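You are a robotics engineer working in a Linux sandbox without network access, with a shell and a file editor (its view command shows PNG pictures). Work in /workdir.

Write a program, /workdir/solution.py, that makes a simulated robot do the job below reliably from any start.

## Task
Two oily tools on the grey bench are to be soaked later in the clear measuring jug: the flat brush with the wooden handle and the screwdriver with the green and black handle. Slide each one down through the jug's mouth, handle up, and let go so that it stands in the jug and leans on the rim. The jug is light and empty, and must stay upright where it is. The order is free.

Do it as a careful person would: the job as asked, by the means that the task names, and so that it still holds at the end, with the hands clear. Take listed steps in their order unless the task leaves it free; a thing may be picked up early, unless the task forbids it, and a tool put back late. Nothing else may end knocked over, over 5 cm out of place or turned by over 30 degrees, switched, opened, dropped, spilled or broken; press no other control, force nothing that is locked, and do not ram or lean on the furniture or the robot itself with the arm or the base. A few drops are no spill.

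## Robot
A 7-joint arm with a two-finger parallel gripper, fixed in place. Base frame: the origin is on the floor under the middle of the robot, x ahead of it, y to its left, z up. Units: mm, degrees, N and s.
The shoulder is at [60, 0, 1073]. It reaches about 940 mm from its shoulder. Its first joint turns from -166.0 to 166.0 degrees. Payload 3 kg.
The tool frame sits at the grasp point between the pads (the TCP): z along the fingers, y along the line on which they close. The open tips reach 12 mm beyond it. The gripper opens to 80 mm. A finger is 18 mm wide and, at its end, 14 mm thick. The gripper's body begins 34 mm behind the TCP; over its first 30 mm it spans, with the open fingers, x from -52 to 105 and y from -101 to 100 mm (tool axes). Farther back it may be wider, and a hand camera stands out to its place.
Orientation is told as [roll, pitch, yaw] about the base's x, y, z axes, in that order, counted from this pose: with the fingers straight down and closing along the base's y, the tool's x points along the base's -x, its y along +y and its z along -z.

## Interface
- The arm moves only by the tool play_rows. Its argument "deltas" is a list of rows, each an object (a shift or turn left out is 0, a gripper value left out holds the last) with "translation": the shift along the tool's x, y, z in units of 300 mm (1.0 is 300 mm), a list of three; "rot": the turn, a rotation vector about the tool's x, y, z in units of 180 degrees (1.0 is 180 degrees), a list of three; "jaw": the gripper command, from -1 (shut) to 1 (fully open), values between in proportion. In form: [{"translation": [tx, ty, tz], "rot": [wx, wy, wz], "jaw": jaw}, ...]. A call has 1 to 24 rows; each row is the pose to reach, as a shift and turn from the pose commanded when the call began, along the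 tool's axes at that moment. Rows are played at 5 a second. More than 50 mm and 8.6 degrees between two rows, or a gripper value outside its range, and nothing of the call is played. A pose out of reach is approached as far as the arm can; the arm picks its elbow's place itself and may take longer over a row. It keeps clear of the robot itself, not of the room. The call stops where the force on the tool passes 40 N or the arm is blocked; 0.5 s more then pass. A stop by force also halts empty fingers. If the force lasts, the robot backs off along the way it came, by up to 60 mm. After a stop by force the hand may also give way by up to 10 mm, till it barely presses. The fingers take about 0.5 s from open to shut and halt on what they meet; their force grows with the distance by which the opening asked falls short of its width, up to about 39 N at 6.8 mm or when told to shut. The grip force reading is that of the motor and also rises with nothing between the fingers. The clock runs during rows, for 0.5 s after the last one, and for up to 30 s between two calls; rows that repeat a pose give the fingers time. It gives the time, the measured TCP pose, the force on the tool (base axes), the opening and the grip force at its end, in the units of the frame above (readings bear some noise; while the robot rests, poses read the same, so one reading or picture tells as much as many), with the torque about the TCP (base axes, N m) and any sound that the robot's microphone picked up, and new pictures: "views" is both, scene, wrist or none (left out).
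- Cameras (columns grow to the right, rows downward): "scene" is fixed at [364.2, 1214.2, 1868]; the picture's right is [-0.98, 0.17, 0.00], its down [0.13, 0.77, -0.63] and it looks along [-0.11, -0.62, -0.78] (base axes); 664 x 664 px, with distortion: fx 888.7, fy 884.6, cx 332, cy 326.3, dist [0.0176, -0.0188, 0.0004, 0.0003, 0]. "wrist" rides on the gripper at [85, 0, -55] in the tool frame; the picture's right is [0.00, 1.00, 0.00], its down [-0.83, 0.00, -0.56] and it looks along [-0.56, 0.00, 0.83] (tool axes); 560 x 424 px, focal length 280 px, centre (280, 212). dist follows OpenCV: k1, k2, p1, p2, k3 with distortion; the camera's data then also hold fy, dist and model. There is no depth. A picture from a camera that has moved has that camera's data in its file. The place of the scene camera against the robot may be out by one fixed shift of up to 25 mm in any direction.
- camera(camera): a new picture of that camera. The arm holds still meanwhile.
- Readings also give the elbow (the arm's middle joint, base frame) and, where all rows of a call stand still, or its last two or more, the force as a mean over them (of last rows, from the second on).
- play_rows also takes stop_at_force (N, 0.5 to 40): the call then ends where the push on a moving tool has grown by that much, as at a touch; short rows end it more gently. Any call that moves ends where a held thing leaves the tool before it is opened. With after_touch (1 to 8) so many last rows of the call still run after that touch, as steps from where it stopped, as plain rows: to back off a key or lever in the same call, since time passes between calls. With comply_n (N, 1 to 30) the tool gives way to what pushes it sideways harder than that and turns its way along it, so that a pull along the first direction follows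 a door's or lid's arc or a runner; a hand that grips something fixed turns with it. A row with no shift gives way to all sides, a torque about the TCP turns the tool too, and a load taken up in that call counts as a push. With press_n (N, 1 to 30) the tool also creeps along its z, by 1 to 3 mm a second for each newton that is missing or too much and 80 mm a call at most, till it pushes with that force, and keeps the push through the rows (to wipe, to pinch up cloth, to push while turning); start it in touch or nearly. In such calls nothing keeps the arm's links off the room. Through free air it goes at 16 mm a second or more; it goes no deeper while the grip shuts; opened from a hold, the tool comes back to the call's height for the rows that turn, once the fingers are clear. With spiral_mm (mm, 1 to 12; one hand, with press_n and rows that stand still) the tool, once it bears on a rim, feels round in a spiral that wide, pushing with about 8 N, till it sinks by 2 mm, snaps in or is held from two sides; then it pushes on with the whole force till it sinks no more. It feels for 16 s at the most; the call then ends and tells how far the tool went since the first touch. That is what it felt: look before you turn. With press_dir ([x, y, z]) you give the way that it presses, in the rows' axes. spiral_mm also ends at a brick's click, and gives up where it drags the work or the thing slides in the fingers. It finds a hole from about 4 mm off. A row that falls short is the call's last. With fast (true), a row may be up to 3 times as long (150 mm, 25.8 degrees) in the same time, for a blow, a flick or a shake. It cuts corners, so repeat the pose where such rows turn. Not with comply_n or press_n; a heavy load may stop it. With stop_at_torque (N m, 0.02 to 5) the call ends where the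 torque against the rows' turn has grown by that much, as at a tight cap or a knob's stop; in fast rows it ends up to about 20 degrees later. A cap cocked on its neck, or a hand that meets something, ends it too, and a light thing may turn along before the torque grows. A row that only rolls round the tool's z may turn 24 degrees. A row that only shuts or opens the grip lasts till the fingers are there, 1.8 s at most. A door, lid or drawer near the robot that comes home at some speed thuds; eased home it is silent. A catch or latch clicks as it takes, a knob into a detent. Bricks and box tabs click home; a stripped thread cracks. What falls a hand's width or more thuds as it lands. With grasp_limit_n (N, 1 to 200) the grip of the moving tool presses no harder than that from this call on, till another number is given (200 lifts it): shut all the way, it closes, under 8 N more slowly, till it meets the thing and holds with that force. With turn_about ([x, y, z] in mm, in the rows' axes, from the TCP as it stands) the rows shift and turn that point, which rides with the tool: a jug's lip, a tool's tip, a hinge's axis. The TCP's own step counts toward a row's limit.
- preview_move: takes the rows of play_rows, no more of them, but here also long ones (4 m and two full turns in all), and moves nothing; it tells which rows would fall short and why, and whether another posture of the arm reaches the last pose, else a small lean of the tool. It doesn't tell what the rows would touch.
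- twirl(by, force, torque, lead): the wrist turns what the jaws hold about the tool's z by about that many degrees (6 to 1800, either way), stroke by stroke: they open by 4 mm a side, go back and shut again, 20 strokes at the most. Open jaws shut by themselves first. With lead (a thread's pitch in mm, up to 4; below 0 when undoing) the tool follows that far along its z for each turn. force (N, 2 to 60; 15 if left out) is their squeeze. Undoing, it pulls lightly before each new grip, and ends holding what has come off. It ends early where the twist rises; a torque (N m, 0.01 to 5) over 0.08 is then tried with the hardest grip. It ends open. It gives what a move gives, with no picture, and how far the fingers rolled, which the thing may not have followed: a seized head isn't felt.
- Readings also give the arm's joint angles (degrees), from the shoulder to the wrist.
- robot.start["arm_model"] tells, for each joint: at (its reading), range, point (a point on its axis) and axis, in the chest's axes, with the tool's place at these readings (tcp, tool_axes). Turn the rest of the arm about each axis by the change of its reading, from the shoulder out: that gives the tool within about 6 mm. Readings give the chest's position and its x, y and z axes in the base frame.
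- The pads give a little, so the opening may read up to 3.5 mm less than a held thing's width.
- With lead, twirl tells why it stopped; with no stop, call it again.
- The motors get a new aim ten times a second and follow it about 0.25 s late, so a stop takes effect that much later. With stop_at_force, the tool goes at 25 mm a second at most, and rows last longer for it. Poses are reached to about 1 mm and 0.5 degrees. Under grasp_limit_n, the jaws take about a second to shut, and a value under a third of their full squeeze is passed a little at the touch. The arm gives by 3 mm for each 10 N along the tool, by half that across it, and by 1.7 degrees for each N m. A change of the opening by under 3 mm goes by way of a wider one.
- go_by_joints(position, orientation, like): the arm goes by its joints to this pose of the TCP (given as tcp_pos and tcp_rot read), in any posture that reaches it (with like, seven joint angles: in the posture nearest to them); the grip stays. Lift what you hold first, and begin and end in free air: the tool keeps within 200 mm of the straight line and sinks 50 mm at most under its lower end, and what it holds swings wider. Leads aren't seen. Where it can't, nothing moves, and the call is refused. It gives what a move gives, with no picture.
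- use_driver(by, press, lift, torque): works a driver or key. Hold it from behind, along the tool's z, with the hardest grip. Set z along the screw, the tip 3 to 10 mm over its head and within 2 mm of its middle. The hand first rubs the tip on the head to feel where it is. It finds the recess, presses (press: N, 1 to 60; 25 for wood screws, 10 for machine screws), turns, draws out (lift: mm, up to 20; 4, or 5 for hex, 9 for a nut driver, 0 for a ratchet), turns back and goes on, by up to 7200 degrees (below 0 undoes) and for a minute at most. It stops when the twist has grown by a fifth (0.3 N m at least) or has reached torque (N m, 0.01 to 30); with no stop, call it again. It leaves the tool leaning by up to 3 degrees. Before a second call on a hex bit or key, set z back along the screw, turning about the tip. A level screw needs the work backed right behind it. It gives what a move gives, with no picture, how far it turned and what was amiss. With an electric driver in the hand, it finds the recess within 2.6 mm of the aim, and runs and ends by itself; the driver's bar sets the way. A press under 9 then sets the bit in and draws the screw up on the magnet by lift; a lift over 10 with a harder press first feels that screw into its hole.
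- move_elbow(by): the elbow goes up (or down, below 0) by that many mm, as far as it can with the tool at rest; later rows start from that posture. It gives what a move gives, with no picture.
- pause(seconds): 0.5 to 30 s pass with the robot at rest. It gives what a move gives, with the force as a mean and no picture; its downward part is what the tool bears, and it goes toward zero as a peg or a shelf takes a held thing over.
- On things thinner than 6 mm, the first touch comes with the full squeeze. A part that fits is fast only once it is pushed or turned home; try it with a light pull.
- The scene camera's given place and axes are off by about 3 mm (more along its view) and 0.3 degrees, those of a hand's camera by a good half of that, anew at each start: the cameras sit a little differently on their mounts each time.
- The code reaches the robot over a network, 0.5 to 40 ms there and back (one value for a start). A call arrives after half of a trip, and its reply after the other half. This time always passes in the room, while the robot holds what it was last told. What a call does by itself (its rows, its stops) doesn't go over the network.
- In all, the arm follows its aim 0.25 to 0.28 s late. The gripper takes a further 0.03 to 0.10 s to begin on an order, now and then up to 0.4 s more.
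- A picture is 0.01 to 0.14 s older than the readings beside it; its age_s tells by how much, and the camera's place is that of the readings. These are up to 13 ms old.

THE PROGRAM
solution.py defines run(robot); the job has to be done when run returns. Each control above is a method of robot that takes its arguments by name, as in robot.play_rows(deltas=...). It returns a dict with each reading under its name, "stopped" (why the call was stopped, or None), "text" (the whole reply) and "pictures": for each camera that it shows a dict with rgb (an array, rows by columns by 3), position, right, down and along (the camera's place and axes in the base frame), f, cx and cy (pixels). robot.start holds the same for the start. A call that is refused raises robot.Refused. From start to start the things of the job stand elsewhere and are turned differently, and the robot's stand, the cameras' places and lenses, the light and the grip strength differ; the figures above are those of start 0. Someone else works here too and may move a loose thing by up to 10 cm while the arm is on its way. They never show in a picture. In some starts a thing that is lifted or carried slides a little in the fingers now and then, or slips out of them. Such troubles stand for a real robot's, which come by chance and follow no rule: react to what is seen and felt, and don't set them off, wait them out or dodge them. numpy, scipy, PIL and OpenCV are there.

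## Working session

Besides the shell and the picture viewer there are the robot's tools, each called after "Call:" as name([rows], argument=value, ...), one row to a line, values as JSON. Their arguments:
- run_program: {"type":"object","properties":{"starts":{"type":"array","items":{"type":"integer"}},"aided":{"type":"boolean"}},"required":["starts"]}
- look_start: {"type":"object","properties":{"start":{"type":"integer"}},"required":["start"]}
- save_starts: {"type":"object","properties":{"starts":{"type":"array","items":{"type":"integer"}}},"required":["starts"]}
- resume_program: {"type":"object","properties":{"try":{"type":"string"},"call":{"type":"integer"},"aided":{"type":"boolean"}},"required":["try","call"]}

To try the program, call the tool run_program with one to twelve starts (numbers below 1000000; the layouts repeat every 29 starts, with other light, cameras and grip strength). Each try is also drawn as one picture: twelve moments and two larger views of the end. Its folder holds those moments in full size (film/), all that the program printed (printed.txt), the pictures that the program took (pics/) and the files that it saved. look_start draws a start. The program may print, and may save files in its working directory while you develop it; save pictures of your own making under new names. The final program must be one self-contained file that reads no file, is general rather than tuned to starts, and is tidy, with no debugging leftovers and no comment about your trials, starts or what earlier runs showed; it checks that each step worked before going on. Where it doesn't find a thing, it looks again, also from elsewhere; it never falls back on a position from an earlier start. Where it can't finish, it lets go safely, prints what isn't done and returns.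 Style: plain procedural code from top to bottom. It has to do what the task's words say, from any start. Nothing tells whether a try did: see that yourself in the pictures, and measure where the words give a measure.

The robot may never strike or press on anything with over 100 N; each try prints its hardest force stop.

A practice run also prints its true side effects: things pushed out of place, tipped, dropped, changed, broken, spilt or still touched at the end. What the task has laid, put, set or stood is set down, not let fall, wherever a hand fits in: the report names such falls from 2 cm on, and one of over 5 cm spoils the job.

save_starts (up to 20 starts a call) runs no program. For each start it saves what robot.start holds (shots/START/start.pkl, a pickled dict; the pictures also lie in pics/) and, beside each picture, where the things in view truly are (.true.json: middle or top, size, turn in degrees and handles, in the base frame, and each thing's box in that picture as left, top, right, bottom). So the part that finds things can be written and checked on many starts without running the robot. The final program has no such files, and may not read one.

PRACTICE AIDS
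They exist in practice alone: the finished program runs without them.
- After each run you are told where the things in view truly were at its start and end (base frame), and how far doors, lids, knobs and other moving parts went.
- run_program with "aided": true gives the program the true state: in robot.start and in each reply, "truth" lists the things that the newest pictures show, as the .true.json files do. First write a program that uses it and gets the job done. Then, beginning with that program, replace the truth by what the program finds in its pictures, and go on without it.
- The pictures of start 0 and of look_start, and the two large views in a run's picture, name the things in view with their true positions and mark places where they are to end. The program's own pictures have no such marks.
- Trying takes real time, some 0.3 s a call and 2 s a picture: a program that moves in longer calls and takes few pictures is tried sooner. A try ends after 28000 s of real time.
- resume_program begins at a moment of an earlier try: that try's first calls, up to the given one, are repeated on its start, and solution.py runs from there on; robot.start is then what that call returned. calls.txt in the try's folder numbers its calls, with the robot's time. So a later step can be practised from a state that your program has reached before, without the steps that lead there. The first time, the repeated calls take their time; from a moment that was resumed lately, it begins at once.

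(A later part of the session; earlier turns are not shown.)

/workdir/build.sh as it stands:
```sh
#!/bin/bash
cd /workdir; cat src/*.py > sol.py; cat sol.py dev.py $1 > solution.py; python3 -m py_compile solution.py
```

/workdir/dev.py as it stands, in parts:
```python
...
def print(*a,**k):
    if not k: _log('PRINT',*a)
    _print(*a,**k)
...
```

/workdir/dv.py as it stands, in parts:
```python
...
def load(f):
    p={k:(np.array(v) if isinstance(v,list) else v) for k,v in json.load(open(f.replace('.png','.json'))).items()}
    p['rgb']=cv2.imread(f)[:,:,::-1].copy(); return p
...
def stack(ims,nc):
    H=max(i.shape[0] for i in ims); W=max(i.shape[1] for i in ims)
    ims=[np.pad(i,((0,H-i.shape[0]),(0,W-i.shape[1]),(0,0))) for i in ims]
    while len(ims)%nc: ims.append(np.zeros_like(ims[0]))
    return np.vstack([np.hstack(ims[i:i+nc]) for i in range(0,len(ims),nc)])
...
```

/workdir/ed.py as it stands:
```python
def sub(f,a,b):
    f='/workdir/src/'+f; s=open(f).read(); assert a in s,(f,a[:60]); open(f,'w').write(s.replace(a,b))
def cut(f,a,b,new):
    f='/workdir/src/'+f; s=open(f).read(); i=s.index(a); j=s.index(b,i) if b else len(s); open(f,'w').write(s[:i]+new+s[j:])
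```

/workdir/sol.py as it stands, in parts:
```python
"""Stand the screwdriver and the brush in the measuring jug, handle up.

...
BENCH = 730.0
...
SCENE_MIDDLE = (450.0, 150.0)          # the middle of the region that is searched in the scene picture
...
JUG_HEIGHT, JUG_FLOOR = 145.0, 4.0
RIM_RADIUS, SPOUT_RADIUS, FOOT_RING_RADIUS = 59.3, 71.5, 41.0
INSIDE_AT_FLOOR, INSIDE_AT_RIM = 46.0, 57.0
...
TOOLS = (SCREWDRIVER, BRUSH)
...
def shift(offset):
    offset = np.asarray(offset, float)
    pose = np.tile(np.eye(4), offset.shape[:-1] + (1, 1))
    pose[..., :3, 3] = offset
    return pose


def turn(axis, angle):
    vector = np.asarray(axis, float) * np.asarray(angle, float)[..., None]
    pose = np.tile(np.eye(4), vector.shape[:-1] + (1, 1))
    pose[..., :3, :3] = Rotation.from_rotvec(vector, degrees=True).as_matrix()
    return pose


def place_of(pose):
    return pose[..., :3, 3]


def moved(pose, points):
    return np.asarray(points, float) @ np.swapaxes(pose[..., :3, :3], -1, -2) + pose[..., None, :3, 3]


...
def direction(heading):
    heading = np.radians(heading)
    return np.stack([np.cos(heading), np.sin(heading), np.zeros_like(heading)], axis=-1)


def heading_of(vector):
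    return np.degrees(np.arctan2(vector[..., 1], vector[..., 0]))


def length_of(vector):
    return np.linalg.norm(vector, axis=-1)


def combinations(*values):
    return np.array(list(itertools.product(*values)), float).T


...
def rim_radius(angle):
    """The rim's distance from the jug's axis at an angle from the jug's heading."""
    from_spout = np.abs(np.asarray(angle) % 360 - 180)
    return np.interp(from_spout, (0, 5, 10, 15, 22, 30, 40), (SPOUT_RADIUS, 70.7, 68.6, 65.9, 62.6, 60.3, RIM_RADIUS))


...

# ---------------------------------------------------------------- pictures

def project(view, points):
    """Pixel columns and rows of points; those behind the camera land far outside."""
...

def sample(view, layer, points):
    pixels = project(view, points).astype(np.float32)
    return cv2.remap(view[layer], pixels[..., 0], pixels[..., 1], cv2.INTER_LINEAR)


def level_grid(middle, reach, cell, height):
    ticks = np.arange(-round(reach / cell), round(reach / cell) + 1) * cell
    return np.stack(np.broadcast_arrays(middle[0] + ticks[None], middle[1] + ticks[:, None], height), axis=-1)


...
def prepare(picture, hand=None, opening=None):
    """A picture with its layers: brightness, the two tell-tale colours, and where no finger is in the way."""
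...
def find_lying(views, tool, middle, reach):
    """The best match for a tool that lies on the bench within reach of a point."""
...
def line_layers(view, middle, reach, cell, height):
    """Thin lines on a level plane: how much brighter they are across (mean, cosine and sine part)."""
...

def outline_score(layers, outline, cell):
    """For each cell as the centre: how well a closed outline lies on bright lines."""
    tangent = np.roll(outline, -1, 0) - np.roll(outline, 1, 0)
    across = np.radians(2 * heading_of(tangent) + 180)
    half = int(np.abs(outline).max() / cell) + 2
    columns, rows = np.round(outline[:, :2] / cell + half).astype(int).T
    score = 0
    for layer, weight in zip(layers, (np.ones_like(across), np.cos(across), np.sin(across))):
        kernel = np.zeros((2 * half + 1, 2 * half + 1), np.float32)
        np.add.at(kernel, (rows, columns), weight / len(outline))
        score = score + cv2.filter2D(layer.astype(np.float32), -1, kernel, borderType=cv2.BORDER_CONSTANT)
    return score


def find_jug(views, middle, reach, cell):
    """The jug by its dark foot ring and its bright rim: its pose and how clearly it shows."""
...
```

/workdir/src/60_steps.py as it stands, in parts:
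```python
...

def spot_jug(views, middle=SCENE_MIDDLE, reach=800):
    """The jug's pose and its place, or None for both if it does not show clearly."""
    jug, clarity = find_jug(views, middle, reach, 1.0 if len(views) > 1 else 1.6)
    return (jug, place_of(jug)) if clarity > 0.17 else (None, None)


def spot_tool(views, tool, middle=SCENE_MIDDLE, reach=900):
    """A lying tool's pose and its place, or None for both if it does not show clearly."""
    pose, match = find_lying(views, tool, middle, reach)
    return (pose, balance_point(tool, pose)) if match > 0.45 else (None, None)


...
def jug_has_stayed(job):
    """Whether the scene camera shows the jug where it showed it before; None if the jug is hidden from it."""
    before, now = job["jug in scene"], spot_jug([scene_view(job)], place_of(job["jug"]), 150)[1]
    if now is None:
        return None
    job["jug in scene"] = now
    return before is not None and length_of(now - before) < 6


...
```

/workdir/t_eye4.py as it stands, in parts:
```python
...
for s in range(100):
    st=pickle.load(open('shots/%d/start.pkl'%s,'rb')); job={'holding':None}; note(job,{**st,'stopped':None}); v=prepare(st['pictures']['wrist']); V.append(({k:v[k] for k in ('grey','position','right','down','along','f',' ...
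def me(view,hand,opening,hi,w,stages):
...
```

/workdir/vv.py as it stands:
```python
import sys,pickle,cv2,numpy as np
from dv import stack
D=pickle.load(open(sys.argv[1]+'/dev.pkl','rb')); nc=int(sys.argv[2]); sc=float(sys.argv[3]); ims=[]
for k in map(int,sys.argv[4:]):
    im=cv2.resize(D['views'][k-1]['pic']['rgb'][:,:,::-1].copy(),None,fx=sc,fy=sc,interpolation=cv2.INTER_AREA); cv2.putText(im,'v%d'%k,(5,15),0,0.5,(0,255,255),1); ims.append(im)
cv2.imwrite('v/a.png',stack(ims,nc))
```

```bash
cd /workdir; python3 rep.py 013 | cut -c1-420; head -12 runs/013_start6/dev.txt | cut -c1-150; head -8 runs/013_start11/dev.txt | cut -c1-150; grep -m3 -B3 DRAG runs/013_start1/dev.txt | cut -c1-150 | tail -5;  grep  -B3 DRAG runs/013_start7/dev.txt | cut -c1-150 | tail -4
```

```text
1: drag sc@84/-0.45 [39 screwdriver no longer lies where it lay.] drag sc@84/-0.45 sc@26/0.69 P23>30/h24 s.22 s.21 nodrag [173 handle of brush cannot be reached.] nodrag [201 handle of brush cannot be reached.] nodrag [229 handle of brush cannot be reached.] nodrag [257 handle of brush cannot be reached.] nodrag [283 handle of brush cannot be reached.] nodrag [312 handle of brush cannot be reached.] nodrag [341 handl
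4: drag sc@126/-0.2 drag sc@84/0.06 sc@26/0.55 P23>30/h34 s.16 L.39 P23>75/h31 s.14 s.15 drag br@140/0.0 br@30/0.64 [246 brush slipped out of fingers.] br@30/0.64 P12>-150/h40 s.16 L.33 P13>165/h28 s.18 s.18 [325 brush slipped out of fingers.] [337 Both tools stand in jug.] sc [17,-38,4] 29>96 r-0.9 br [2,4,13] 20>166 r1.0
6: s.14 s.14 [26 jug was not found.] s.14 s.14 s.14 [55 jug was not found.] s.13 s.14 s.14 s.14 [98 jug was not found.] s.14 s.14 s.14 s.14 s.15 [160 jug was not found.] s.16 s.14 s.13 s.16 s.14 [216 jug was not found.] s.14 s.14 s.15 s.14 s.14 s.13 [289 jug was not found.] s.14 s.14 s.14 s.14 s.14 s.15 [358 jug was not found.] s.14 s.14 s.13 s.13 s.14 s.13 [423 jug was not found.] s.15 s.14 s.13 s.14 s.15 s.15 [492 
7: s.15 s.15 drag sc@84/-0.2 sc@26/0.69 [120 screwdriver no longer lies where it lay.] sc@26/0.69 P23>-0/h24 s.14 L.43 P23>-15/h20 s.15 s.15 nodrag [232 handle of brush cannot be reached.] nodrag [261 handle of brush cannot be reached.] nodrag [287 handle of brush cannot be reached.] nodrag [314 handle of brush cannot be reached.] nodrag [344 handle of brush cannot be reached.] nodrag [370 handle of brush cannot be r
8: drag sc@84/-0.45 sc@26/0.69 P23>-75/h69 s.26 s.26 drag br@140/0.0 br@30/0.64 P13>-165/h63 s.25 s.24 [260 Both tools stand in jug.] sc [-12,41,5] 30>-73 r-0.3 br [-15,-3,13] 17>-163 r4.2
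9: drag sc@27/0.31 sc@26/0.69 P23>30/h24 s.33 s.29 drag br@140/0.26 br@30/0.64 P13>120/h37 s.37 s.35 [261 Both tools stand in jug.] sc [-38,-17,1] 30>28 r-2.1 br [-7,13,10] 15>119 r0.7
10: drag sc@84/0.06 sc@26/0.69 P23>-15/h24 s.28 s.27 drag br@140/0.0 br@30/0.64 P13>75/h37 P13>75/h23 s.25 s.26 [250 Both tools stand in jug.] sc [-39,11,0] 30>-16 r-2.3 br [6,18,10] 13>74 r1.2
11: s.14 [12 jug was not found.] s.13 [12 jug was not found.] s.14 [12 jug was not found.] s.13 [12 jug was not found.] s.13 [12 jug was not found.] s.14 [12 jug was not found.] s.13 [12 jug was not found.] s.12 [12 jug was not found.] s.16 [12 jug was not found.] s.12 [12 jug was not found.] s.14 [12 jug was not found.] s.13 [12 jug was not found.] s.12 [12 jug was not found.] s.13 [12 jug was not found.] s.15 [12 j
  0.0  mount [-2.1, 0.0, 3.0]
  0.0  lying screwdriver 0.78 ([359, -229], 96) err mid [-4.6, 1.9, -2.9] dir [-2.7, -3.5]
  0.0  lying brush 0.94 ([532, 606], 14) err mid [-3.7, 1.2, 0.5] dir [-0.4, 0.0]
  0.0  jug v0 n1 0.14 [194, 177] -45 err [-276.1, -264.8] -29
  0.0  jug v0 n1 0.14 [285, 52] -40 err [-184.9, -389.6] -24
 12.3 survey [420, 0] v4 t4.6
 12.3  jug v4 n4 0.06 [544, -27] 130 err [73.9, -469.0] 146
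 12.3  jug v4 n1 0.14 [263, 35] 165 err [-207.3, -407.2] -179
 26.4 survey [580, 155] v8 t3.9
 26.4  jug v8 n4 0.06 [469, 442] -145 err [-1.5, 0.3] -129
 26.4  jug v8 n1 0.14 [640, -79] -145 err [170.3, -520.8] -129
 26.4 PRINT Trouble: the jug was not found.
  0.0  mount [-0.3, -0.9, -1.2]
  0.0  lying screwdriver 0.84 ([359, -262], 47) err mid [-22.0, -2.4, -4.0] dir [-0.6, -3.5]
  0.0  lying brush 0.92 ([817, 181], -30) err mid [1.1, -7.7, 0.5] dir [-0.1, 0.0]
  0.0  jug v0 n1 0.15 [207, 115] 85 err [-483.1, 29.5] 136
  0.0  jug v0 n1 0.14 [208, 116] 80 err [-481.5, 31.1] 131
 12.2 survey [420, 0] v4 t4.2
 12.2  jug v4 n4 0.12 [692, 86] -50 err [2.1, 0.7] 1
 12.2  jug v4 n1 0.14 [208, 116] 85 err [-481.5, 31.1] 136
--
173.3 survey [560, 708] v36 t4.8
173.3  lying brush 0.95 ([426, 729], -7) err mid [-4.2, 1.3, 0.5] dir [0.9, 0.0]
173.3  grips [31.3, 28.7, 27.0, 20.3, 15.4, 19.4, 17.2] edge 144 t1.5
173.3  DRAG None t0.4
420.1 survey [881, 191] v108 t3.8
420.1  lying brush 0.93 ([950, 290], -125) err mid [-5.7, -1.3, 0.5] dir [0.1, 0.0]
420.1  grips [32.6, 28.7, 27.0, 25.3, 23.6, 21.3, 19.6] edge 108 t1.3
420.1  DRAG None t0.3
```

```bash
cd /workdir && python3 vv.py runs/013_start6 2 1.1 1 3 && cp v/a.png v/b.png; python3 vv.py runs/013_start11 2 1.1 1 3; python3 -c "
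import cv2,numpy as np
cv2.imwrite('v/a.png',np.vstack([cv2.imread('v/b.png'),cv2.imread('v/a.png')]))"; cat t_plan.py
```

```text
import sys,pickle,time
from sol import *
D=pickle.load(open(sys.argv[1]+'/dev.pkl','rb')); job=D['jobs'][int(sys.argv[2])]; tool=TOOLS[int(sys.argv[3])]
tree=obstacles(job,but=tool); g,m=useful_grips(job,tool)
goals,prom=better_places(job,tree,tool,g,m); print(len(goals),prom[:10].round(1))
p=plan_drag(job,tool,g,m); print(p and (p['score'],place_of(p['grip'])))
im=np.full((800,800,3),255,np.uint8); c=balance_point(tool,job['lying'][tool['name']])
def dots(P,col,r=1):
    for k,q in enumerate(P): cv2.circle(im,(int(400+q[0]-c[0]),int(400-q[1]+c[1])),r,col(q) if callable(col) else col,-1)
cm=cv2.applyColorMap(np.arange(256,dtype=np.uint8)[None],cv2.COLORMAP_TURBO)[0]
dots(job['bench'],(210,210,210),2); dots(highest_per_cell(tree.data),lambda q:cm[int(np.clip((q[2]-730)*255/200,0,255))].tolist(),2)
dots(moved(job['lying'][tool['name']],tool_points(tool)),(0,0,0))
if p: dots(moved(p['goal'],tool_points(tool)),(0,160,0)); dots(moved(job['lying'][tool['name']]@p['grip'],PALM),(255,0,255),0)
cv2.imwrite('v/a.png',im)
```

View /workdir/v/a.png

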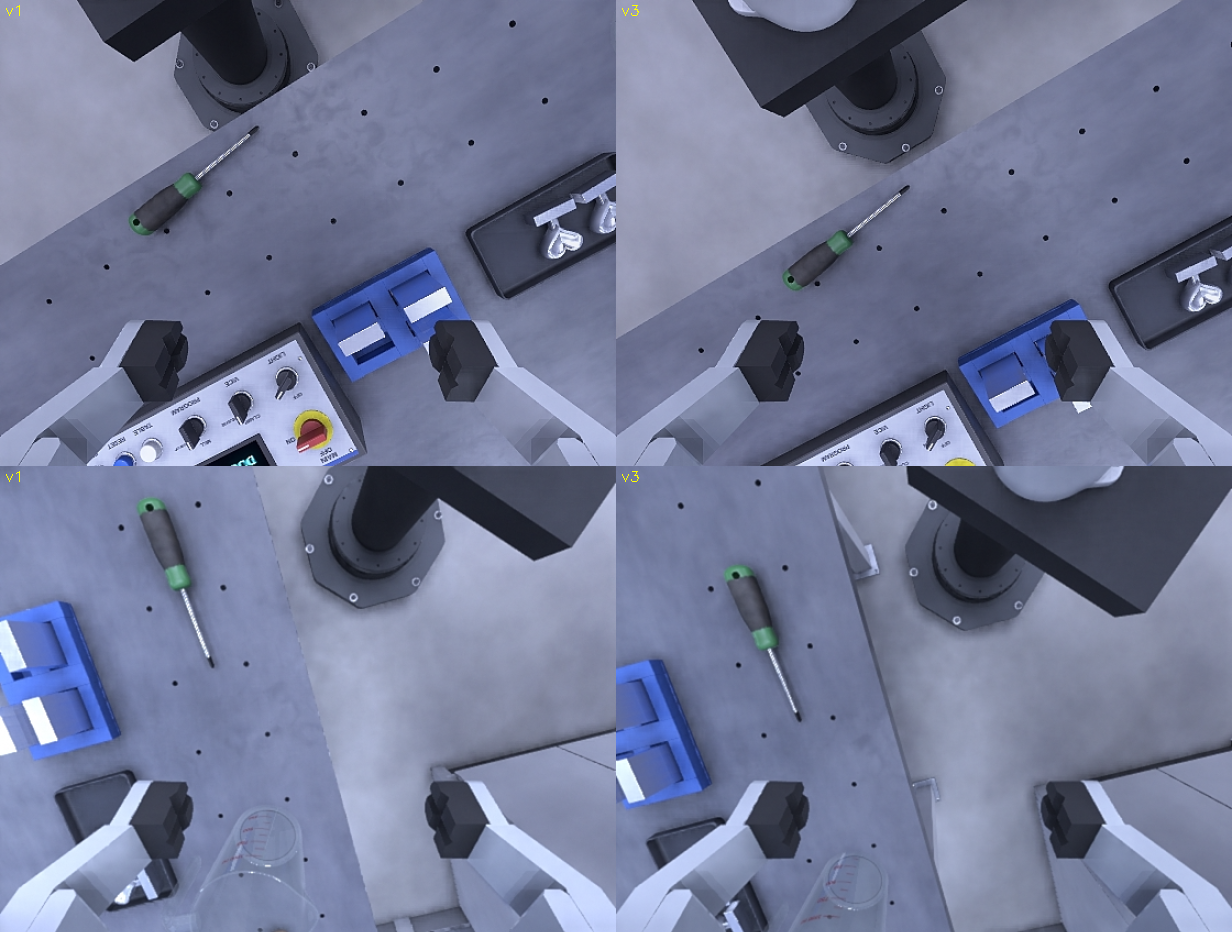

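```bash
cd /workdir && cat > t_sj.py <<'E'
import pickle,sys,json,glob,time
from sol import *
from dv import stack
rows=[];ims=[]
for s in range(100):
    st=pickle.load(open('shots/%d/start.pkl'%s,'rb')); v=prepare(st['pictures']['scene'])
    tr=json.load(open(glob.glob('shots/%d/pics/*scene.true.json'%s)[0])); tr=tr if isinstance(tr,list) else tr['things']
    j=[t for t in tr if t['name']=='measuring jug']
    if not j: print(s,'no truth'); continue
    j=j[0]; ax=np.array(j['centre'])-14.5*direction(j['yaw'])
    g,c=find_jug([v],SCENE_MIDDLE,800,1.6); e=length_of((place_of(g)-ax)[:2])
    g2,c2=find_jug([v],ax,35,1.6)
    rows.append((s,c,e,c2))
    if e>40 or c<0.2:
        print(s,s%29,'best %.2f err %.0f true %.2f'%(c,e,c2),ax[:2].round())
        q=project(v,[ax])[0].astype(int); im=cv2.copyMakeBorder(v['rgb'][:,:,::-1],80,80,80,80,0)[q[1]+10:q[1]+150,q[0]+10:q[0]+150]; im=cv2.resize(im,None,fx=1.6,fy=1.6,interpolation=cv2.INTER_CUBIC); cv2.putText(im,str(s),(3,15),0,0.5,(0,255,255)); ims.append(im)
print(np.percentile([r[3] for r in rows],[0,5,25,50,100]).round(2))
cv2.imwrite('v/a.png',stack(ims[:18],6))
E
python3 t_sj.py
```

```text
0 0 best 0.15 err 893 true 0.08 [345. 475.]
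4 4 best 0.17 err 10 true 0.17 [598. 124.]
6 6 best 0.14 err 383 true 0.13 [470. 442.]
7 7 best 0.14 err 18 true 0.15 [719.  39.]
11 11 best 0.15 err 484 true 0.10 [690.  85.]
13 13 best 0.19 err 22 true 0.19 [593.  41.]
14 14 best 0.14 err 489 true 0.10 [515.  77.]
15 15 best 0.13 err 738 true 0.11 [742.  98.]
16 16 best 0.13 err 17 true 0.15 [304. 472.]
17 17 best 0.18 err 13 true 0.18 [755. -92.]
20 20 best 0.16 err 795 true 0.11 [614. 100.]
22 22 best 0.11 err 173 true 0.08 [540. 188.]
23 23 best 0.11 err 16 true 0.11 [339. 504.]
24 24 best 0.20 err 172 true 0.09 [658.  55.]
25 25 best 0.11 err 582 true 0.10 [333. 543.]
27 27 best 0.16 err 4 true 0.15 [387. 487.]
30 1 best 0.14 err 266 true 0.09 [404. 343.]
32 3 best 0.16 err 10 true 0.16 [548.  -7.]
38 9 best 0.14 err 14 true 0.13 [339. 360.]
39 10 best 0.13 err 364 true 0.13 [542.  84.]
41 12 best 0.13 err 16 true 0.12 [724.  29.]
45 16 best 0.17 err 11 true 0.22 [304. 472.]
46 17 best 0.12 err 640 true 0.06 [755. -92.]
47 18 best 0.09 err 151 true 0.06 [700.  31.]
51 22 best 0.17 err 21 true 0.16 [540. 188.]
58 0 best 0.17 err 647 true 0.09 [345. 475.]
59 1 best 0.19 err 18 true 0.21 [404. 343.]
63 5 best 0.14 err 13 true 0.17 [333. 366.]
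69 11 best 0.13 err 355 true 0.08 [690.  85.]
72 14 best 0.14 err 311 true 0.14 [515.  77.]
73 15 best 0.16 err 509 true 0.08 [742.  98.]
76 18 best 0.16 err 4 true 0.18 [700.  31.]
78 20 best 0.14 err 13 true 0.12 [614. 100.]
80 22 best 0.13 err 408 true 0.11 [540. 188.]
84 26 best 0.20 err 11 true 0.20 [674.  61.]
86 28 best 0.15 err 486 true 0.09 [607.  10.]
88 1 best 0.17 err 790 true 0.10 [404. 343.]
89 2 best 0.20 err 17 true 0.16 [290. 428.]
91 4 best 0.17 err 30 true 0.20 [598. 124.]
96 9 best 0.12 err 471 true 0.11 [339. 360.]
98 11 best 0.15 err 14 true 0.13 [690.  85.]
99 12 best 0.14 err 14 true 0.12 [724.  29.]
[0.06 0.08 0.13 0.22 0.44]
```

View /workdir/v/a.png

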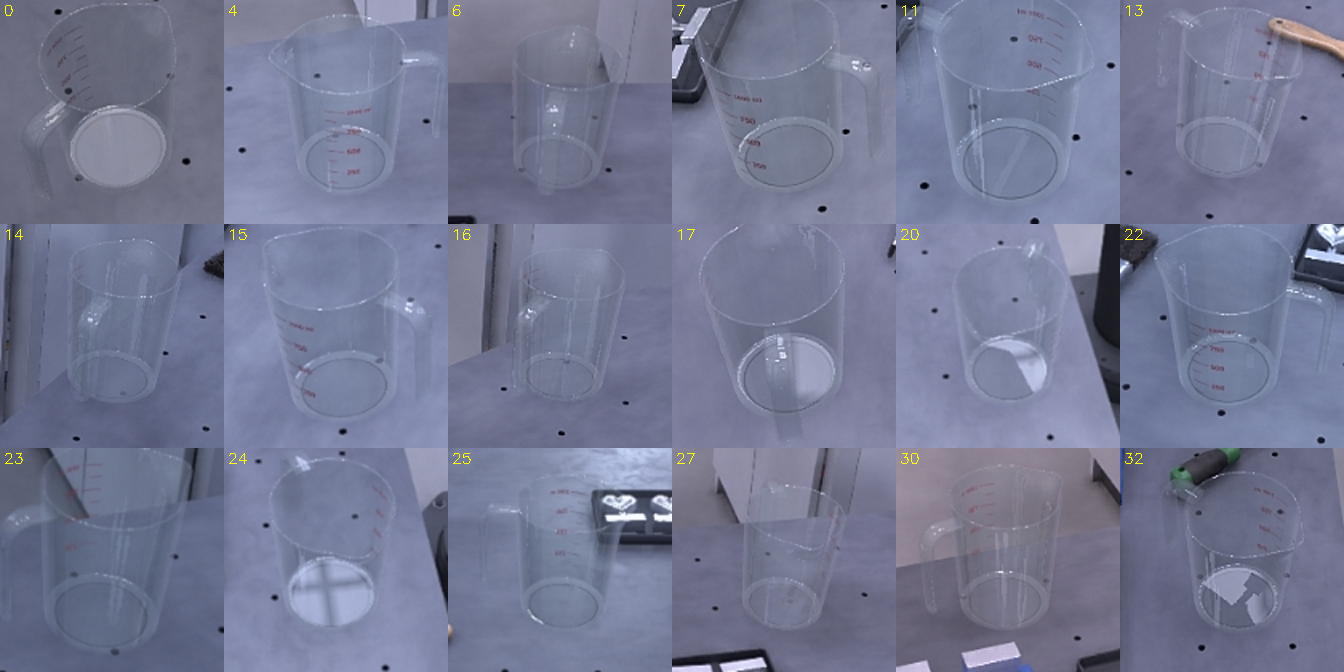

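```bash
cd /workdir && cat > t_sj2.py <<'E'
import pickle,sys,json,glob,time
from sol import *
rows=[]
for s in range(0,60):
    st=pickle.load(open('shots/%d/start.pkl'%s,'rb')); v=prepare(st['pictures']['scene'])
    tr=json.load(open(glob.glob('shots/%d/pics/*scene.true.json'%s)[0])); tr=tr if isinstance(tr,list) else tr['things']
    j=[t for t in tr if t['name']=='measuring jug'][0]; ax=np.array(j['centre'])-14.5*direction(j['yaw'])
    cs=[find_jug([{**v,'position':v['position']+dz*Z}],ax,60,1.0)[1] for dz in range(-40,41,10)]
    c16=[find_jug([{**v,'position':v['position']+dz*Z}],ax,60,1.6)[1] for dz in range(-40,41,10)]
    if s<26 or max(cs)<0.25: print(s,(np.array(cs)*100).astype(int),'%.2f'%max(c16),'px %.2f'%(length_of(ax-v['position'])/v['f']),v['rgb'].shape[0])
    rows.append((max(cs),max(c16),np.argmax(cs)*10-40))
r=np.array(rows); print(np.percentile(r,[0,5,25,50,100],axis=0).round(2).T)
E
python3 t_sj2.py
```

```text
0 [22 16  7  9 11 10 10  9  8] 0.21 px 1.46 664
1 [ 9 10 14 27 24 16 20 19 16] 0.27 px 1.50 664
2 [20 16 19 31 33 25 12  8  9] 0.30 px 1.54 664
3 [12 12 13 25 21 13 12 10 13] 0.22 px 1.47 664
4 [ 9 10 17 29 18  7  8 10 10] 0.29 px 1.60 664
5 [15 21 34 43 40 25 12 23 26] 0.42 px 1.65 664
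6 [10 10  8 14 14 11 12 11 11] 0.15 px 1.83 664
7 [ 9 17 29 20 15 18 12  8  8] 0.28 px 1.47 664
8 [10 11 13 31 33 17 18  8  8] 0.31 px 1.09 664
9 [13 21 35 41 37 25 20 22 19] 0.39 px 1.80 664
10 [12 13 19 36 29 12 14 14  7] 0.34 px 1.37 664
11 [ 9  9 16 34 11 18 13 14  8] 0.31 px 1.34 664
12 [13 16 28 46 48 37 26 24 22] 0.44 px 1.50 664
13 [13 17 22 18 20 21 14 11  7] 0.21 px 1.73 664
14 [ 9 10 13 16 10 16 14  8  7] 0.15 px 1.80 664
15 [ 9 12 17 18 11 12 12  9  7] 0.18 px 1.49 664
16 [10 13 15 17 16 19 15 11 11] 0.18 px 1.92 664
17 [14 18 18 25 23 14 11  9  8] 0.23 px 1.42 664
18 [18 20 18 41 35 19 14 10 10] 0.36 px 1.06 664
19 [11 13 18 31 26 13 11 12  7] 0.29 px 1.57 664
20 [15 13 10 11 12 10  9 10 10] 0.13 px 1.77 664
21 [ 8  9 33 41 25 22 29 22 13] 0.34 px 1.59 664
22 [11 14 30 31 13 12 11 10  7] 0.32 px 1.56 664
23 [11 10 10 18 11 17 19 15  9] 0.18 px 1.40 664
24 [16 19 17 15 10  9 10 10 12] 0.18 px 1.60 664
25 [13 11 14 19 11  9 12 13 15] 0.19 px 1.85 664
27 [16 14 11 13 16 11 14 11  9] 0.16 px 2.06 664
28 [ 8 10 14 19 21 10 13 13 11] 0.20 px 1.48 664
30 [10  8 17 20  9 10 11 11 11] 0.18 px 1.78 664
32 [11 12 10 21 19 17 15 18 20] 0.20 px 1.76 664
39 [11 13 20 11 14 14 12  9 10] 0.20 px 1.65 664
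41 [13 10 22 21 16 11 11 13  9] 0.23 px 1.59 664
46 [18 15 14 15  9  8  9  9  7] 0.17 px 1.32 664
47 [11 12 14  9  8 12 17 13  9] 0.15 px 1.04 664
58 [18 18 16  9  9 13 13 16 15] 0.18 px 1.60 664
[[  0.14   0.17   0.22   0.31   0.49]
 [  0.13   0.15   0.2    0.29   0.44]
 [-40.   -30.5  -10.   -10.    20.  ]]
```

```bash
cd /workdir && cat > t_sj3.py <<'E'
import pickle,sys,json,glob,time
from sol import *
from scipy.optimize import least_squares
def ridge(v,pts,normals3,step=1.3):
    p=project(v,pts); t=np.roll(p,-1,-2)-np.roll(p,1,-2); n=t[...,::-1]*[1,-1]/length_of(t)[...,None]
    a,b,c=(cv2.remap(v['g'],*[(p+k*step*n)[...,i].astype(np.float32) for i in (0,1)],cv2.INTER_LINEAR) for k in (-1,0,1))
    r=b-(a+c)/2
    return r/(np.abs(r)+0.25*np.abs(a-c)+0.01)
out={}; RIM=[];FOOT=[]
for s in range(100):
    st=pickle.load(open('shots/%d/start.pkl'%s,'rb')); v=prepare(st['pictures']['scene'])
    tr=json.load(open(glob.glob('shots/%d/pics/*scene.true.json'%s)[0])); tr=tr if isinstance(tr,list) else tr['things']
    if s==0: print(tr[0])
    P=[];B=[]
    for t in tr:
        k=[k for k in t if 'box' in k][0]; b=np.array(t[k],float)
        if 'centre' in t and 'size' in t and max(t['size'])<90 and b.min()>2 and b.max()<660: P.append(t['centre']); B.append((b[:2]+b[2:])/2)
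    P=np.array(P,float);B=np.array(B)
    j=[t for t in tr if t['name']=='measuring jug'][0]; ax=np.array(j['centre'])-14.5*direction(j['yaw']); ax[2]=BENCH
    # tools by colour
    TP=[];TB=[]
    for tool,n in zip(TOOLS,('cross screwdriver','chip brush')):
        t=[t for t in tr if t['name']==n][0]; p,m=find_lying([v],tool,t['centre'],80)
        TP.append(np.array(t['centre'])+direction(t['yaw'])*(55-tool['length']/2-3.3)); TB.append(project(v,moved(p,[55*X]))[0])
    f=lambda d:np.r_[(project(v,np.array(TP)-d)-TB).ravel()*2, (project(v,P-d)-B+0.5).ravel() if len(P) else [], d/30]
    r=least_squares(f,np.zeros(3),loss='soft_l1'); out[s]=r.x
    v['position']=v['position']+r.x; v['g']=cv2.GaussianBlur(v['grey'],(0,0),0.6)
    a=np.arange(0,360,2.0)
    rr,hh=np.meshgrid(np.arange(-5,6.),np.arange(-8,9.))
    rim=ridge(v,ax+((rim_radius(a-j['yaw'])[None]+rr.ravel()[:,None])[...,None]*direction(a))+(145+hh.ravel())[:,None,None]*Z,0).mean(1).reshape(rr.shape)
    rr2,hh2=np.meshgrid(np.arange(37,53.),np.arange(-4,13.))
    foot=ridge(v,ax+(rr2.ravel()[:,None,None]*direction(a))+(hh2.ravel())[:,None,None]*Z,0).mean(1).reshape(rr2.shape)
    RIM.append(rim);FOOT.append(foot)
pickle.dump(out,open('shifts.pkl','wb')); S=np.array(list(out.values())); print('shift mean',S.mean(0).round(1),'sd',S.std(0).round(1),'max',length_of(S).max())
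np.set_printoptions(linewidth=200)
print('rim rows h 137..153, cols dr -5..5'); print((np.mean(RIM,0)*100).astype(int)[4:13])
print('foot rows h -4..12, cols r 37..52'); print((np.mean(FOOT,0)*100).astype(int)[2:14])
E
python3 t_sj3.py
```

```text
{'name': 'chip brush', 'centre': [359.0, 695.0, 738.0], 'size': [220.0, 51.0, 17.0], 'yaw': 150.0, 'tilt': 0, 'foot_top_z': [730.0, 747.0], 'handles': [[415.0, 662.0, 738.0]], 'box': [192, 516, 353, 594]}
shift mean [  0.3   0.1 -12.8] sd [4.9 4.5 4.8] max 28.060933498008755
rim rows h 137..153, cols dr -5..5
[[ -1   4   5   2  -1  -1   3   6   4   0  -3]
 [ -8  -1   6  11  12  10   6   2  -3  -6  -8]
 [-15  -8   4  19  28  22   8  -5 -12 -13 -11]
 [-19 -12   4  25  38  30   7 -12 -19 -18 -12]
 [-18 -12   4  27  39  31   6 -15 -21 -18 -11]
 [-13  -6   7  22  31  22   3 -12 -17 -15 -10]
 [ -5   1   9  15  15  10   1  -6  -9  -9  -8]
 [  1   7   8   6   1  -1  -1   0  -1  -3  -5]
 [  5   8   5   0  -6  -8  -3   1   3   1  -1]]
foot rows h -4..12, cols r 37..52
[[ 16  -4 -32 -43 -28  -1  21  27  22  17  17  17  13   3  -7 -13]
 [ 21  -3 -39 -52 -33   2  27  32  26  20  20  21  15   2 -11 -19]
 [ 20  -3 -39 -52 -34   3  28  33  28  23  24  24  16   0 -16 -25]
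 [ 15  -4 -32 -44 -28   1  24  30  29  28  27  24  15  -2 -20 -29]
 [  7  -5 -21 -29 -19   0  15  25  30  32  29  23  11  -5 -22 -30]
 [  0  -4 -10 -13 -10  -1   8  19  29  33  28  19   5  -8 -21 -28]
 [ -4  -2   0   0  -1   0   5  15  26  29  24  13   1  -9 -18 -23]
 [ -4   0   5   7   5   3   6  13  20  21  16   5  -2  -8 -13 -16]
 [ -3   3   8  11  10   9  10  12  14  11   5   0  -3  -5  -7  -9]
 [  0   5  10  13  14  14  13  12   7   1  -4  -6  -4  -1  -1  -3]
 [  1   6  10  14  16  17  15  10   1  -7 -12 -10  -3   2   3   0]
 [  3   7  11  14  17  18  15   6  -3 -13 -16 -12  -3   5   7   3]]
```

```bash
cd /workdir && cat > t_sj4.py <<'E'
import pickle,sys,json,glob,time
from sol import *
def ridge(v,pts,step=1.3):
    p=project(v,pts); t=np.roll(p,-1,-2)-np.roll(p,1,-2); n=t[...,::-1]*[1,-1]/length_of(t)[...,None]
    a,b,c=(cv2.remap(v['g'],*[(p+k*step*n)[...,i].astype(np.float32) for i in (0,1)],cv2.INTER_LINEAR) for k in (-1,0,1))
    r=b-(a+c)/2
    return r/(np.abs(r)+0.25*np.abs(a-c)+0.01)
RIM=[];FOOT=[]
for s in (1,4,7,8,9,10):
    D=pickle.load(open('runs/013_start%d/dev.pkl'%s,'rb'))
    for k,d in enumerate(D['views']):
        j=d['truth'].get('measuring jug')
        if not j or d['holding']: continue
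        ax=np.array(j['centre'])-14.5*direction(j['yaw']); ax[2]=BENCH
        v=prepare(d['pic']); q=project(v,[ax,ax+145*Z])
        if np.abs(q-[280,180]).max()>150 or v['position'][2]<1050: continue
        v['g']=cv2.GaussianBlur(v['grey'],(0,0),0.6); a=np.arange(0,360,2.0)
        rr,hh=np.meshgrid(np.arange(-4,5.),np.arange(-8,9.,2))
        RIM.append(ridge(v,ax+((rim_radius(a-j['yaw'])[None]+rr.ravel()[:,None])[...,None]*direction(a))+(145+hh.ravel())[:,None,None]*Z).mean(1).reshape(rr.shape))
        rr2,hh2=np.meshgrid(np.arange(37,53.),np.arange(-6,11.,2))
        FOOT.append(ridge(v,ax+(rr2.ravel()[:,None,None]*direction(a))+(hh2.ravel())[:,None,None]*Z).mean(1).reshape(rr2.shape))
np.set_printoptions(linewidth=200); print(len(RIM))
print('rim rows h 137..153 step 2, cols dr -4..4'); print((np.mean(RIM,0)*100).astype(int))
print('foot rows h -6..10 step 2, cols r 37..52'); print((np.mean(FOOT,0)*100).astype(int))
E
python3 t_sj4.py
```

```text
165
rim rows h 137..153 step 2, cols dr -4..4
[[  0  -1  -4  -5  -3   2   2   0  -1]
 [  0  -5  -8  -4   2   7   1  -3  -5]
 [ -1  -9 -11   0  11   8  -4 -10  -5]
 [ -5 -12  -9   9  19   4 -16 -11  -1]
 [ -8 -12  -2  18  18  -7 -21  -6   2]
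 [ -9  -9   6  21   6 -15 -16   0   2]
 [ -8  -2  13  13  -5 -14  -7   0   1]
 [ -3   4  11   3  -9  -9  -3   0   0]
 [  1   6   4  -2  -7  -4  -1  -1   0]]
foot rows h -6..10 step 2, cols r 37..52
[[ 22  15  -2 -17 -21 -12   5  19  23  20  12   8   4  -2 -10 -18]
 [ 24  15  -5 -20 -23 -10   9  22  24  19  12   7   3  -4 -13 -21]
 [ 26  13  -9 -24 -24  -7  12  25  25  19  12   6   1  -6 -17 -22]
 [ 25  11 -12 -26 -22  -4  16  26  25  18  11   5   0  -9 -19 -23]
 [ 24   8 -15 -28 -20   0  19  27  24  16   9   4  -2 -12 -21 -22]
 [ 21   5 -18 -27 -16   3  21  27  23  14   8   3  -4 -15 -22 -20]
 [ 18   1 -19 -25 -12   7  23  26  21  12   6   1  -7 -17 -21 -18]
 [ 15  -1 -19 -22  -7  11  24  25  17   9   4   0  -9 -18 -20 -16]
 [ 11  -4 -19 -19  -3  15  25  22  13   6   3  -1 -10 -18 -19 -13]]
```

```bash
cd /workdir && python3 - <<'E'
from ed import *
sub('00_head.py','RIM_RADIUS, SPOUT_RADIUS, FOOT_RING_RADIUS = 59.3, 71.5, 41.0','RIM_RADIUS, SPOUT_RADIUS = 58.7, 71.0\nDARK_RING_RADIUS, BRIGHT_RING_RADIUS = 40.2, 44.3')
sub('10_geom.py','(SPOUT_RADIUS, 70.7, 68.6, 65.9, 62.6, 60.3, RIM_RADIUS)','(SPOUT_RADIUS, 70.1, 68.0, 65.3, 62.0, 59.7, RIM_RADIUS)')
sub('30_vision.py','''def sample(view, layer, points):
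    pixels = project(view, points).astype(np.float32)
    return cv2.remap(view[layer], pixels[..., 0], pixels[..., 1], cv2.INTER_LINEAR)
''','''def values_at(image, pixels):
    return cv2.remap(image, pixels.astype(np.float32), None, cv2.INTER_LINEAR)


def sample(view, layer, points):
    return values_at(view[layer], project(view, points))
''')
cut('30_vision.py','def outline_score(',None,'''def circle_score(layers, radius, cell):
    """For each cell as the centre: how well a circle lies on bright lines."""
    around = np.arange(0, 360, 1.0)
    half = int(radius / cell) + 2
    columns, rows = np.round(radius / cell * direction(around)[:, :2] + half).astype(int).T
    score = 0
    for layer, weight in zip(layers, (np.ones_like(around), *direction(2 * around).T[:2])):
        kernel = np.zeros((2 * half + 1, 2 * half + 1), np.float32)
        np.add.at(kernel, (rows, columns), weight / len(around))
        score = score + cv2.filter2D(layer.astype(np.float32), -1, kernel, borderType=cv2.BORDER_CONSTANT)
    return score


def ring_brightness(view, rings):
    """How much each closed ring of points stands out as a thin bright line, from -1 to 1."""
    pixels = project(view, rings)
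    tangents = np.roll(pixels, -1, -2) - np.roll(pixels, 1, -2)
    across = 1.3 * tangents[..., ::-1] * (1, -1) / (length_of(tangents)[..., None] + 1e-9)
    image = cv2.GaussianBlur(view["grey"], (0, 0), 0.6)
    left, middle, right = (values_at(image, pixels + side * across) for side in (-1, 0, 1))
    ridge = middle - (left + right) / 2
    return (values_at(view["open"], pixels) * ridge / (np.abs(ridge) + np.abs(left - right) / 4 + 0.01)).mean(-1)


def jug_clarity(views, poses, spout=False):
    """How clearly the jug's bright rim and the rings of its foot show in each of these poses."""
    around = np.arange(0, 360, 3.0)
    rings = ((rim_radius(around)[:, None] if spout else RIM_RADIUS) * direction(around) + (JUG_HEIGHT + 0.5) * Z,
             DARK_RING_RADIUS * direction(around) + Z, BRIGHT_RING_RADIUS * direction(around) + Z)
    rim, dark, bright = (np.mean([ring_brightness(view, moved(poses, ring)) for view in views], axis=0)
                         for ring in rings)
    return np.sqrt(np.maximum(rim, 0) * np.maximum(0.65 * -dark + 0.35 * bright, 0.01))


def find_jug(views, middle, reach, height_doubt=0):
    """The best match for the jug within reach of a point: its pose and how clearly it shows."""
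    cell = 1.6
    foot, rim = (sum(line_layers(view, middle, reach + 70, cell, BENCH + height) for view in views) / len(views)
                 for height in (1, JUG_HEIGHT + 0.5))
    on_foot = circle_score(-foot, DARK_RING_RADIUS, cell)
    on_foot += cv2.dilate(on_foot, np.ones((5, 5)))
    grid = level_grid(middle, reach + 70, cell, BENCH)
    score = np.maximum(on_foot, 0.03) * circle_score(rim, RIM_RADIUS, cell)
    score *= length_of(grid[..., :2] - np.array(middle[:2])) < reach
    x, y, z = combinations(range(-3, 4), range(-3, 4), range(-height_doubt, height_doubt + 1, 6))
    fits = []
    for _ in range(12 if height_doubt else 3):
        peak = grid[np.unravel_index(score.argmax(), score.shape)]
        score[length_of(grid - peak) < 8] = 0
        sight = peak + 100 * Z - views[0]["position"]
        trials = shift(peak + np.column_stack([x, y, 0 * z]) + z[:, None] * sight / sight[2])
        clarity = jug_clarity(views, trials)
        fits.append((clarity.max(), trials[clarity.argmax()]))
    x, y, heading = combinations((-0.7, 0, 0.7), (-0.7, 0, 0.7), range(0, 360, 5))
    trials = shift(np.column_stack([x, y, 0 * x])) @ max(fits, key=lambda fit: fit[0])[1] @ turn(Z, heading)
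    clarity = jug_clarity(views, trials, spout=True)
    return trials[clarity.argmax()], float(clarity.max())
''')
E
./build.sh; cat > t_sj.py <<'E'
import pickle,sys,json,glob,time
from sol import *
rows=[]
for s in range(100):
    st=pickle.load(open('shots/%d/start.pkl'%s,'rb')); v=prepare(st['pictures']['scene'])
    tr=json.load(open(glob.glob('shots/%d/pics/*scene.true.json'%s)[0])); tr=tr if isinstance(tr,list) else tr['things']
    j=[t for t in tr if t['name']=='measuring jug'][0]; ax=np.array(j['centre'])-14.5*direction(j['yaw']); ax[2]=BENCH
    t=time.time(); g,c=find_jug([v],SCENE_MIDDLE,800,24); t=time.time()-t; e=length_of((place_of(g)-ax)[:2])
    g2,c2=find_jug([v],ax,35,24)
    g3,c3=find_jug([v],ax+direction(s*37.)*260,150,24)
    rows.append((c,e,c2,c3,t,*(place_of(g2)-ax)))
    if e>40 or c<0.24: print(s,s%29,'best %.2f err %.0f true %.2f false %.2f'%(c,e,c2,c3),(place_of(g2)-ax).round())
print(np.percentile(rows,[0,5,25,50,95,100],axis=0).round(2).T)
E
python3 t_sj.py
```

```text
[[  0.35   0.4    0.51   0.55   0.63   0.67]
 [  0.45   2.06   3.88   6.    12.91  17.7 ]
 [  0.35   0.41   0.51   0.55   0.63   0.66]
 [  0.05   0.08   0.11   0.13   0.16   0.19]
 [  0.93   0.96   0.99   1.02   1.18   1.36]
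 [-11.86  -8.19  -3.63  -0.5    8.44  13.6 ]
 [-11.39  -7.57  -3.34  -0.26   7.73  14.28]
 [  0.     6.     6.    12.    18.    18.  ]]
```

```bash
cd /workdir && cat > t_sj5.py <<'E'
import pickle,sys,json,glob,time
from sol import *
for s in (1,4,6,7,8,9,10,11):
    D=pickle.load(open('runs/013_start%d/dev.pkl'%s,'rb')); L=open('runs/013_start%d/dev.txt'%s).read().splitlines(); out=[]
    import re
    for l in [l for l in L if ' survey ' in l][:7]:
        x,y,k=map(int,re.findall(r'survey \[(-?\d+), (-?\d+)\] v(\d+)',l)[0]); ds=D['views'][k-4:k]
        if ds[-1]['holding']: continue
        j=[d['truth'].get('measuring jug') for d in ds+D['views'] if d['truth'].get('measuring jug')][0]; ax=np.array(j['centre'])-14.5*direction(j['yaw']); ax[2]=BENCH
        g,c=find_jug([prepare(d['pic'],d['hand'],d['opening']) for d in ds],(x,y),330)
        out.append('d%d %.2f e%.1f h%d'%(length_of(ax[:2]-(x,y)),c,length_of(place_of(g)-ax),(heading_of(g[:3,0])-j['yaw']+180)%360-180))
    print(s,' | '.join(out)); out=[]
    for d in D['scenes'][:6]:
        if d['jug'] is None: continue
        g,c=find_jug([prepare(d['pic'])],place_of(d['jug']),150,30); out.append('%.2f %s'%(c,(place_of(g)-place_of(d['jug'])).round().astype(int)))
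    print('   scene',' '.join(out))
E
python3 t_sj5.py
```

```text
1 d19 0.52 e0.6 h-1 | d290 0.23 e1.5 h-91 | d1 0.57 e0.8 h-1 | d276 0.15 e1.4 h-11 | d336 0.05 e281.7 h-161 | d0 0.45 e0.7 h-1 | d396 0.06 e216.7 h-156
   scene 0.54 [13 -3  6] 0.53 [13 -3  6]
4 d10 0.57 e2.3 h-1 | d373 0.05 e316.5 h19 | d245 0.36 e1.2 h-1 | d200 0.48 e2.7 h-1 | d0 0.52 e1.0 h-1 | d259 0.09 e1.9 h-101
   scene 0.52 [-5  8 12] 0.53 [-6  8 12] 0.51 [-6  8 12] 0.56 [-8  2  6] 0.56 [-7  3  6] 0.54 [-7  3  6]
6 d444 0.06 e469.9 h61 | d307 0.10 e0.8 h-109 | d460 0.08 e317.3 h56 | d371 0.06 e256.8 h-109 | d607 0.07 e517.1 h71 | d371 0.07 e232.1 h31 | d539 0.06 e680.5 h126
   scene 
7 d301 0.07 e206.4 h155 | d434 0.06 e391.8 h30 | d239 0.51 e0.2 h0 | d0 0.64 e0.9 h0 | d334 0.06 e352.0 h80 | d268 0.16 e0.8 h5 | d1 0.61 e0.9 h5
   scene 0.59 [ 0 -4 18] 0.60 [ 2 -5 18] 0.59 [ 2 -5 18]
8 d10 0.52 e1.2 h0 | d699 0.05 e734.9 h-165 | d666 0.06 e728.0 h-20 | d0 0.41 e1.3 h0 | d260 0.05 e304.7 h-60 | d229 0.24 e1.3 h0 | d0 0.37 e0.7 h0
   scene 0.62 [ 1 -5  6] 0.61 [ 1 -5  6] 0.54 [ 1 -5  6] 0.51 [ 1 -5  6]
9 d7 0.59 e1.1 h-1 | d414 0.07 e556.5 h164 | d333 0.09 e545.1 h169 | d1 0.50 e0.6 h-1 | d360 0.09 e290.1 h159 | d317 0.21 e1.3 h-1 | d1 0.40 e0.0 h-1
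   scene 0.44 [ 5 -4 12] 0.40 [ 5 -4 12] 0.48 [ 5 -4 12] 0.43 [ 5 -4 12]
10 d9 0.54 e1.2 h-1 | d305 0.30 e1.3 h-1 | d279 0.43 e1.5 h-1 | d1 0.48 e1.7 h4 | d344 0.07 e428.5 h134 | d323 0.06 e495.7 h169 | d1 0.39 e0.2 h-1
   scene 0.56 [-1  0 12] 0.53 [-1  0 12] 0.56 [-2  0 12] 0.48 [-2  0 12]
11 d283 0.29 e1.6 h1
   scene 
```

```bash
cd /workdir && python3 - <<'E'
from ed import *
cut('60_steps.py','def spot_jug(','def spot_tool(','''def spot_jug(views, middle=SCENE_MIDDLE, reach=800):
    """The jug's pose and its place, or None for both if it does not show clearly."""
    from_scene = len(views) == 1
    jug, clarity = find_jug(views, middle, reach, 30 * from_scene)
    return (jug, place_of(jug)) if clarity > (0.26 if from_scene else 0.15) else (None, None)


''')
sub('60_steps.py','length_of(now - before) < 6','length_of((now - before)[:2]) < 8')
E
./build.sh; python3 t_plan.py runs/013_start1 -1 1; python3 -c "
import cv2; cv2.imwrite('v/b.png',cv2.imread('v/a.png')[100:700,100:700])"; python3 t_plan.py runs/013_start7 -1 1; python3 -c "
import cv2,numpy as np
cv2.imwrite('v/a.png',np.hstack([cv2.imread('v/b.png'),cv2.imread('v/a.png')[100:700,100:700]]))"
```

```text
40 [59.8 59.8 59.8 59.8 59.1 59.1 59.1 59.1 59.1 59.1]
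None
40 [58.  58.  58.  58.  58.  58.  58.  57.7 57.7 57.5]
None
```

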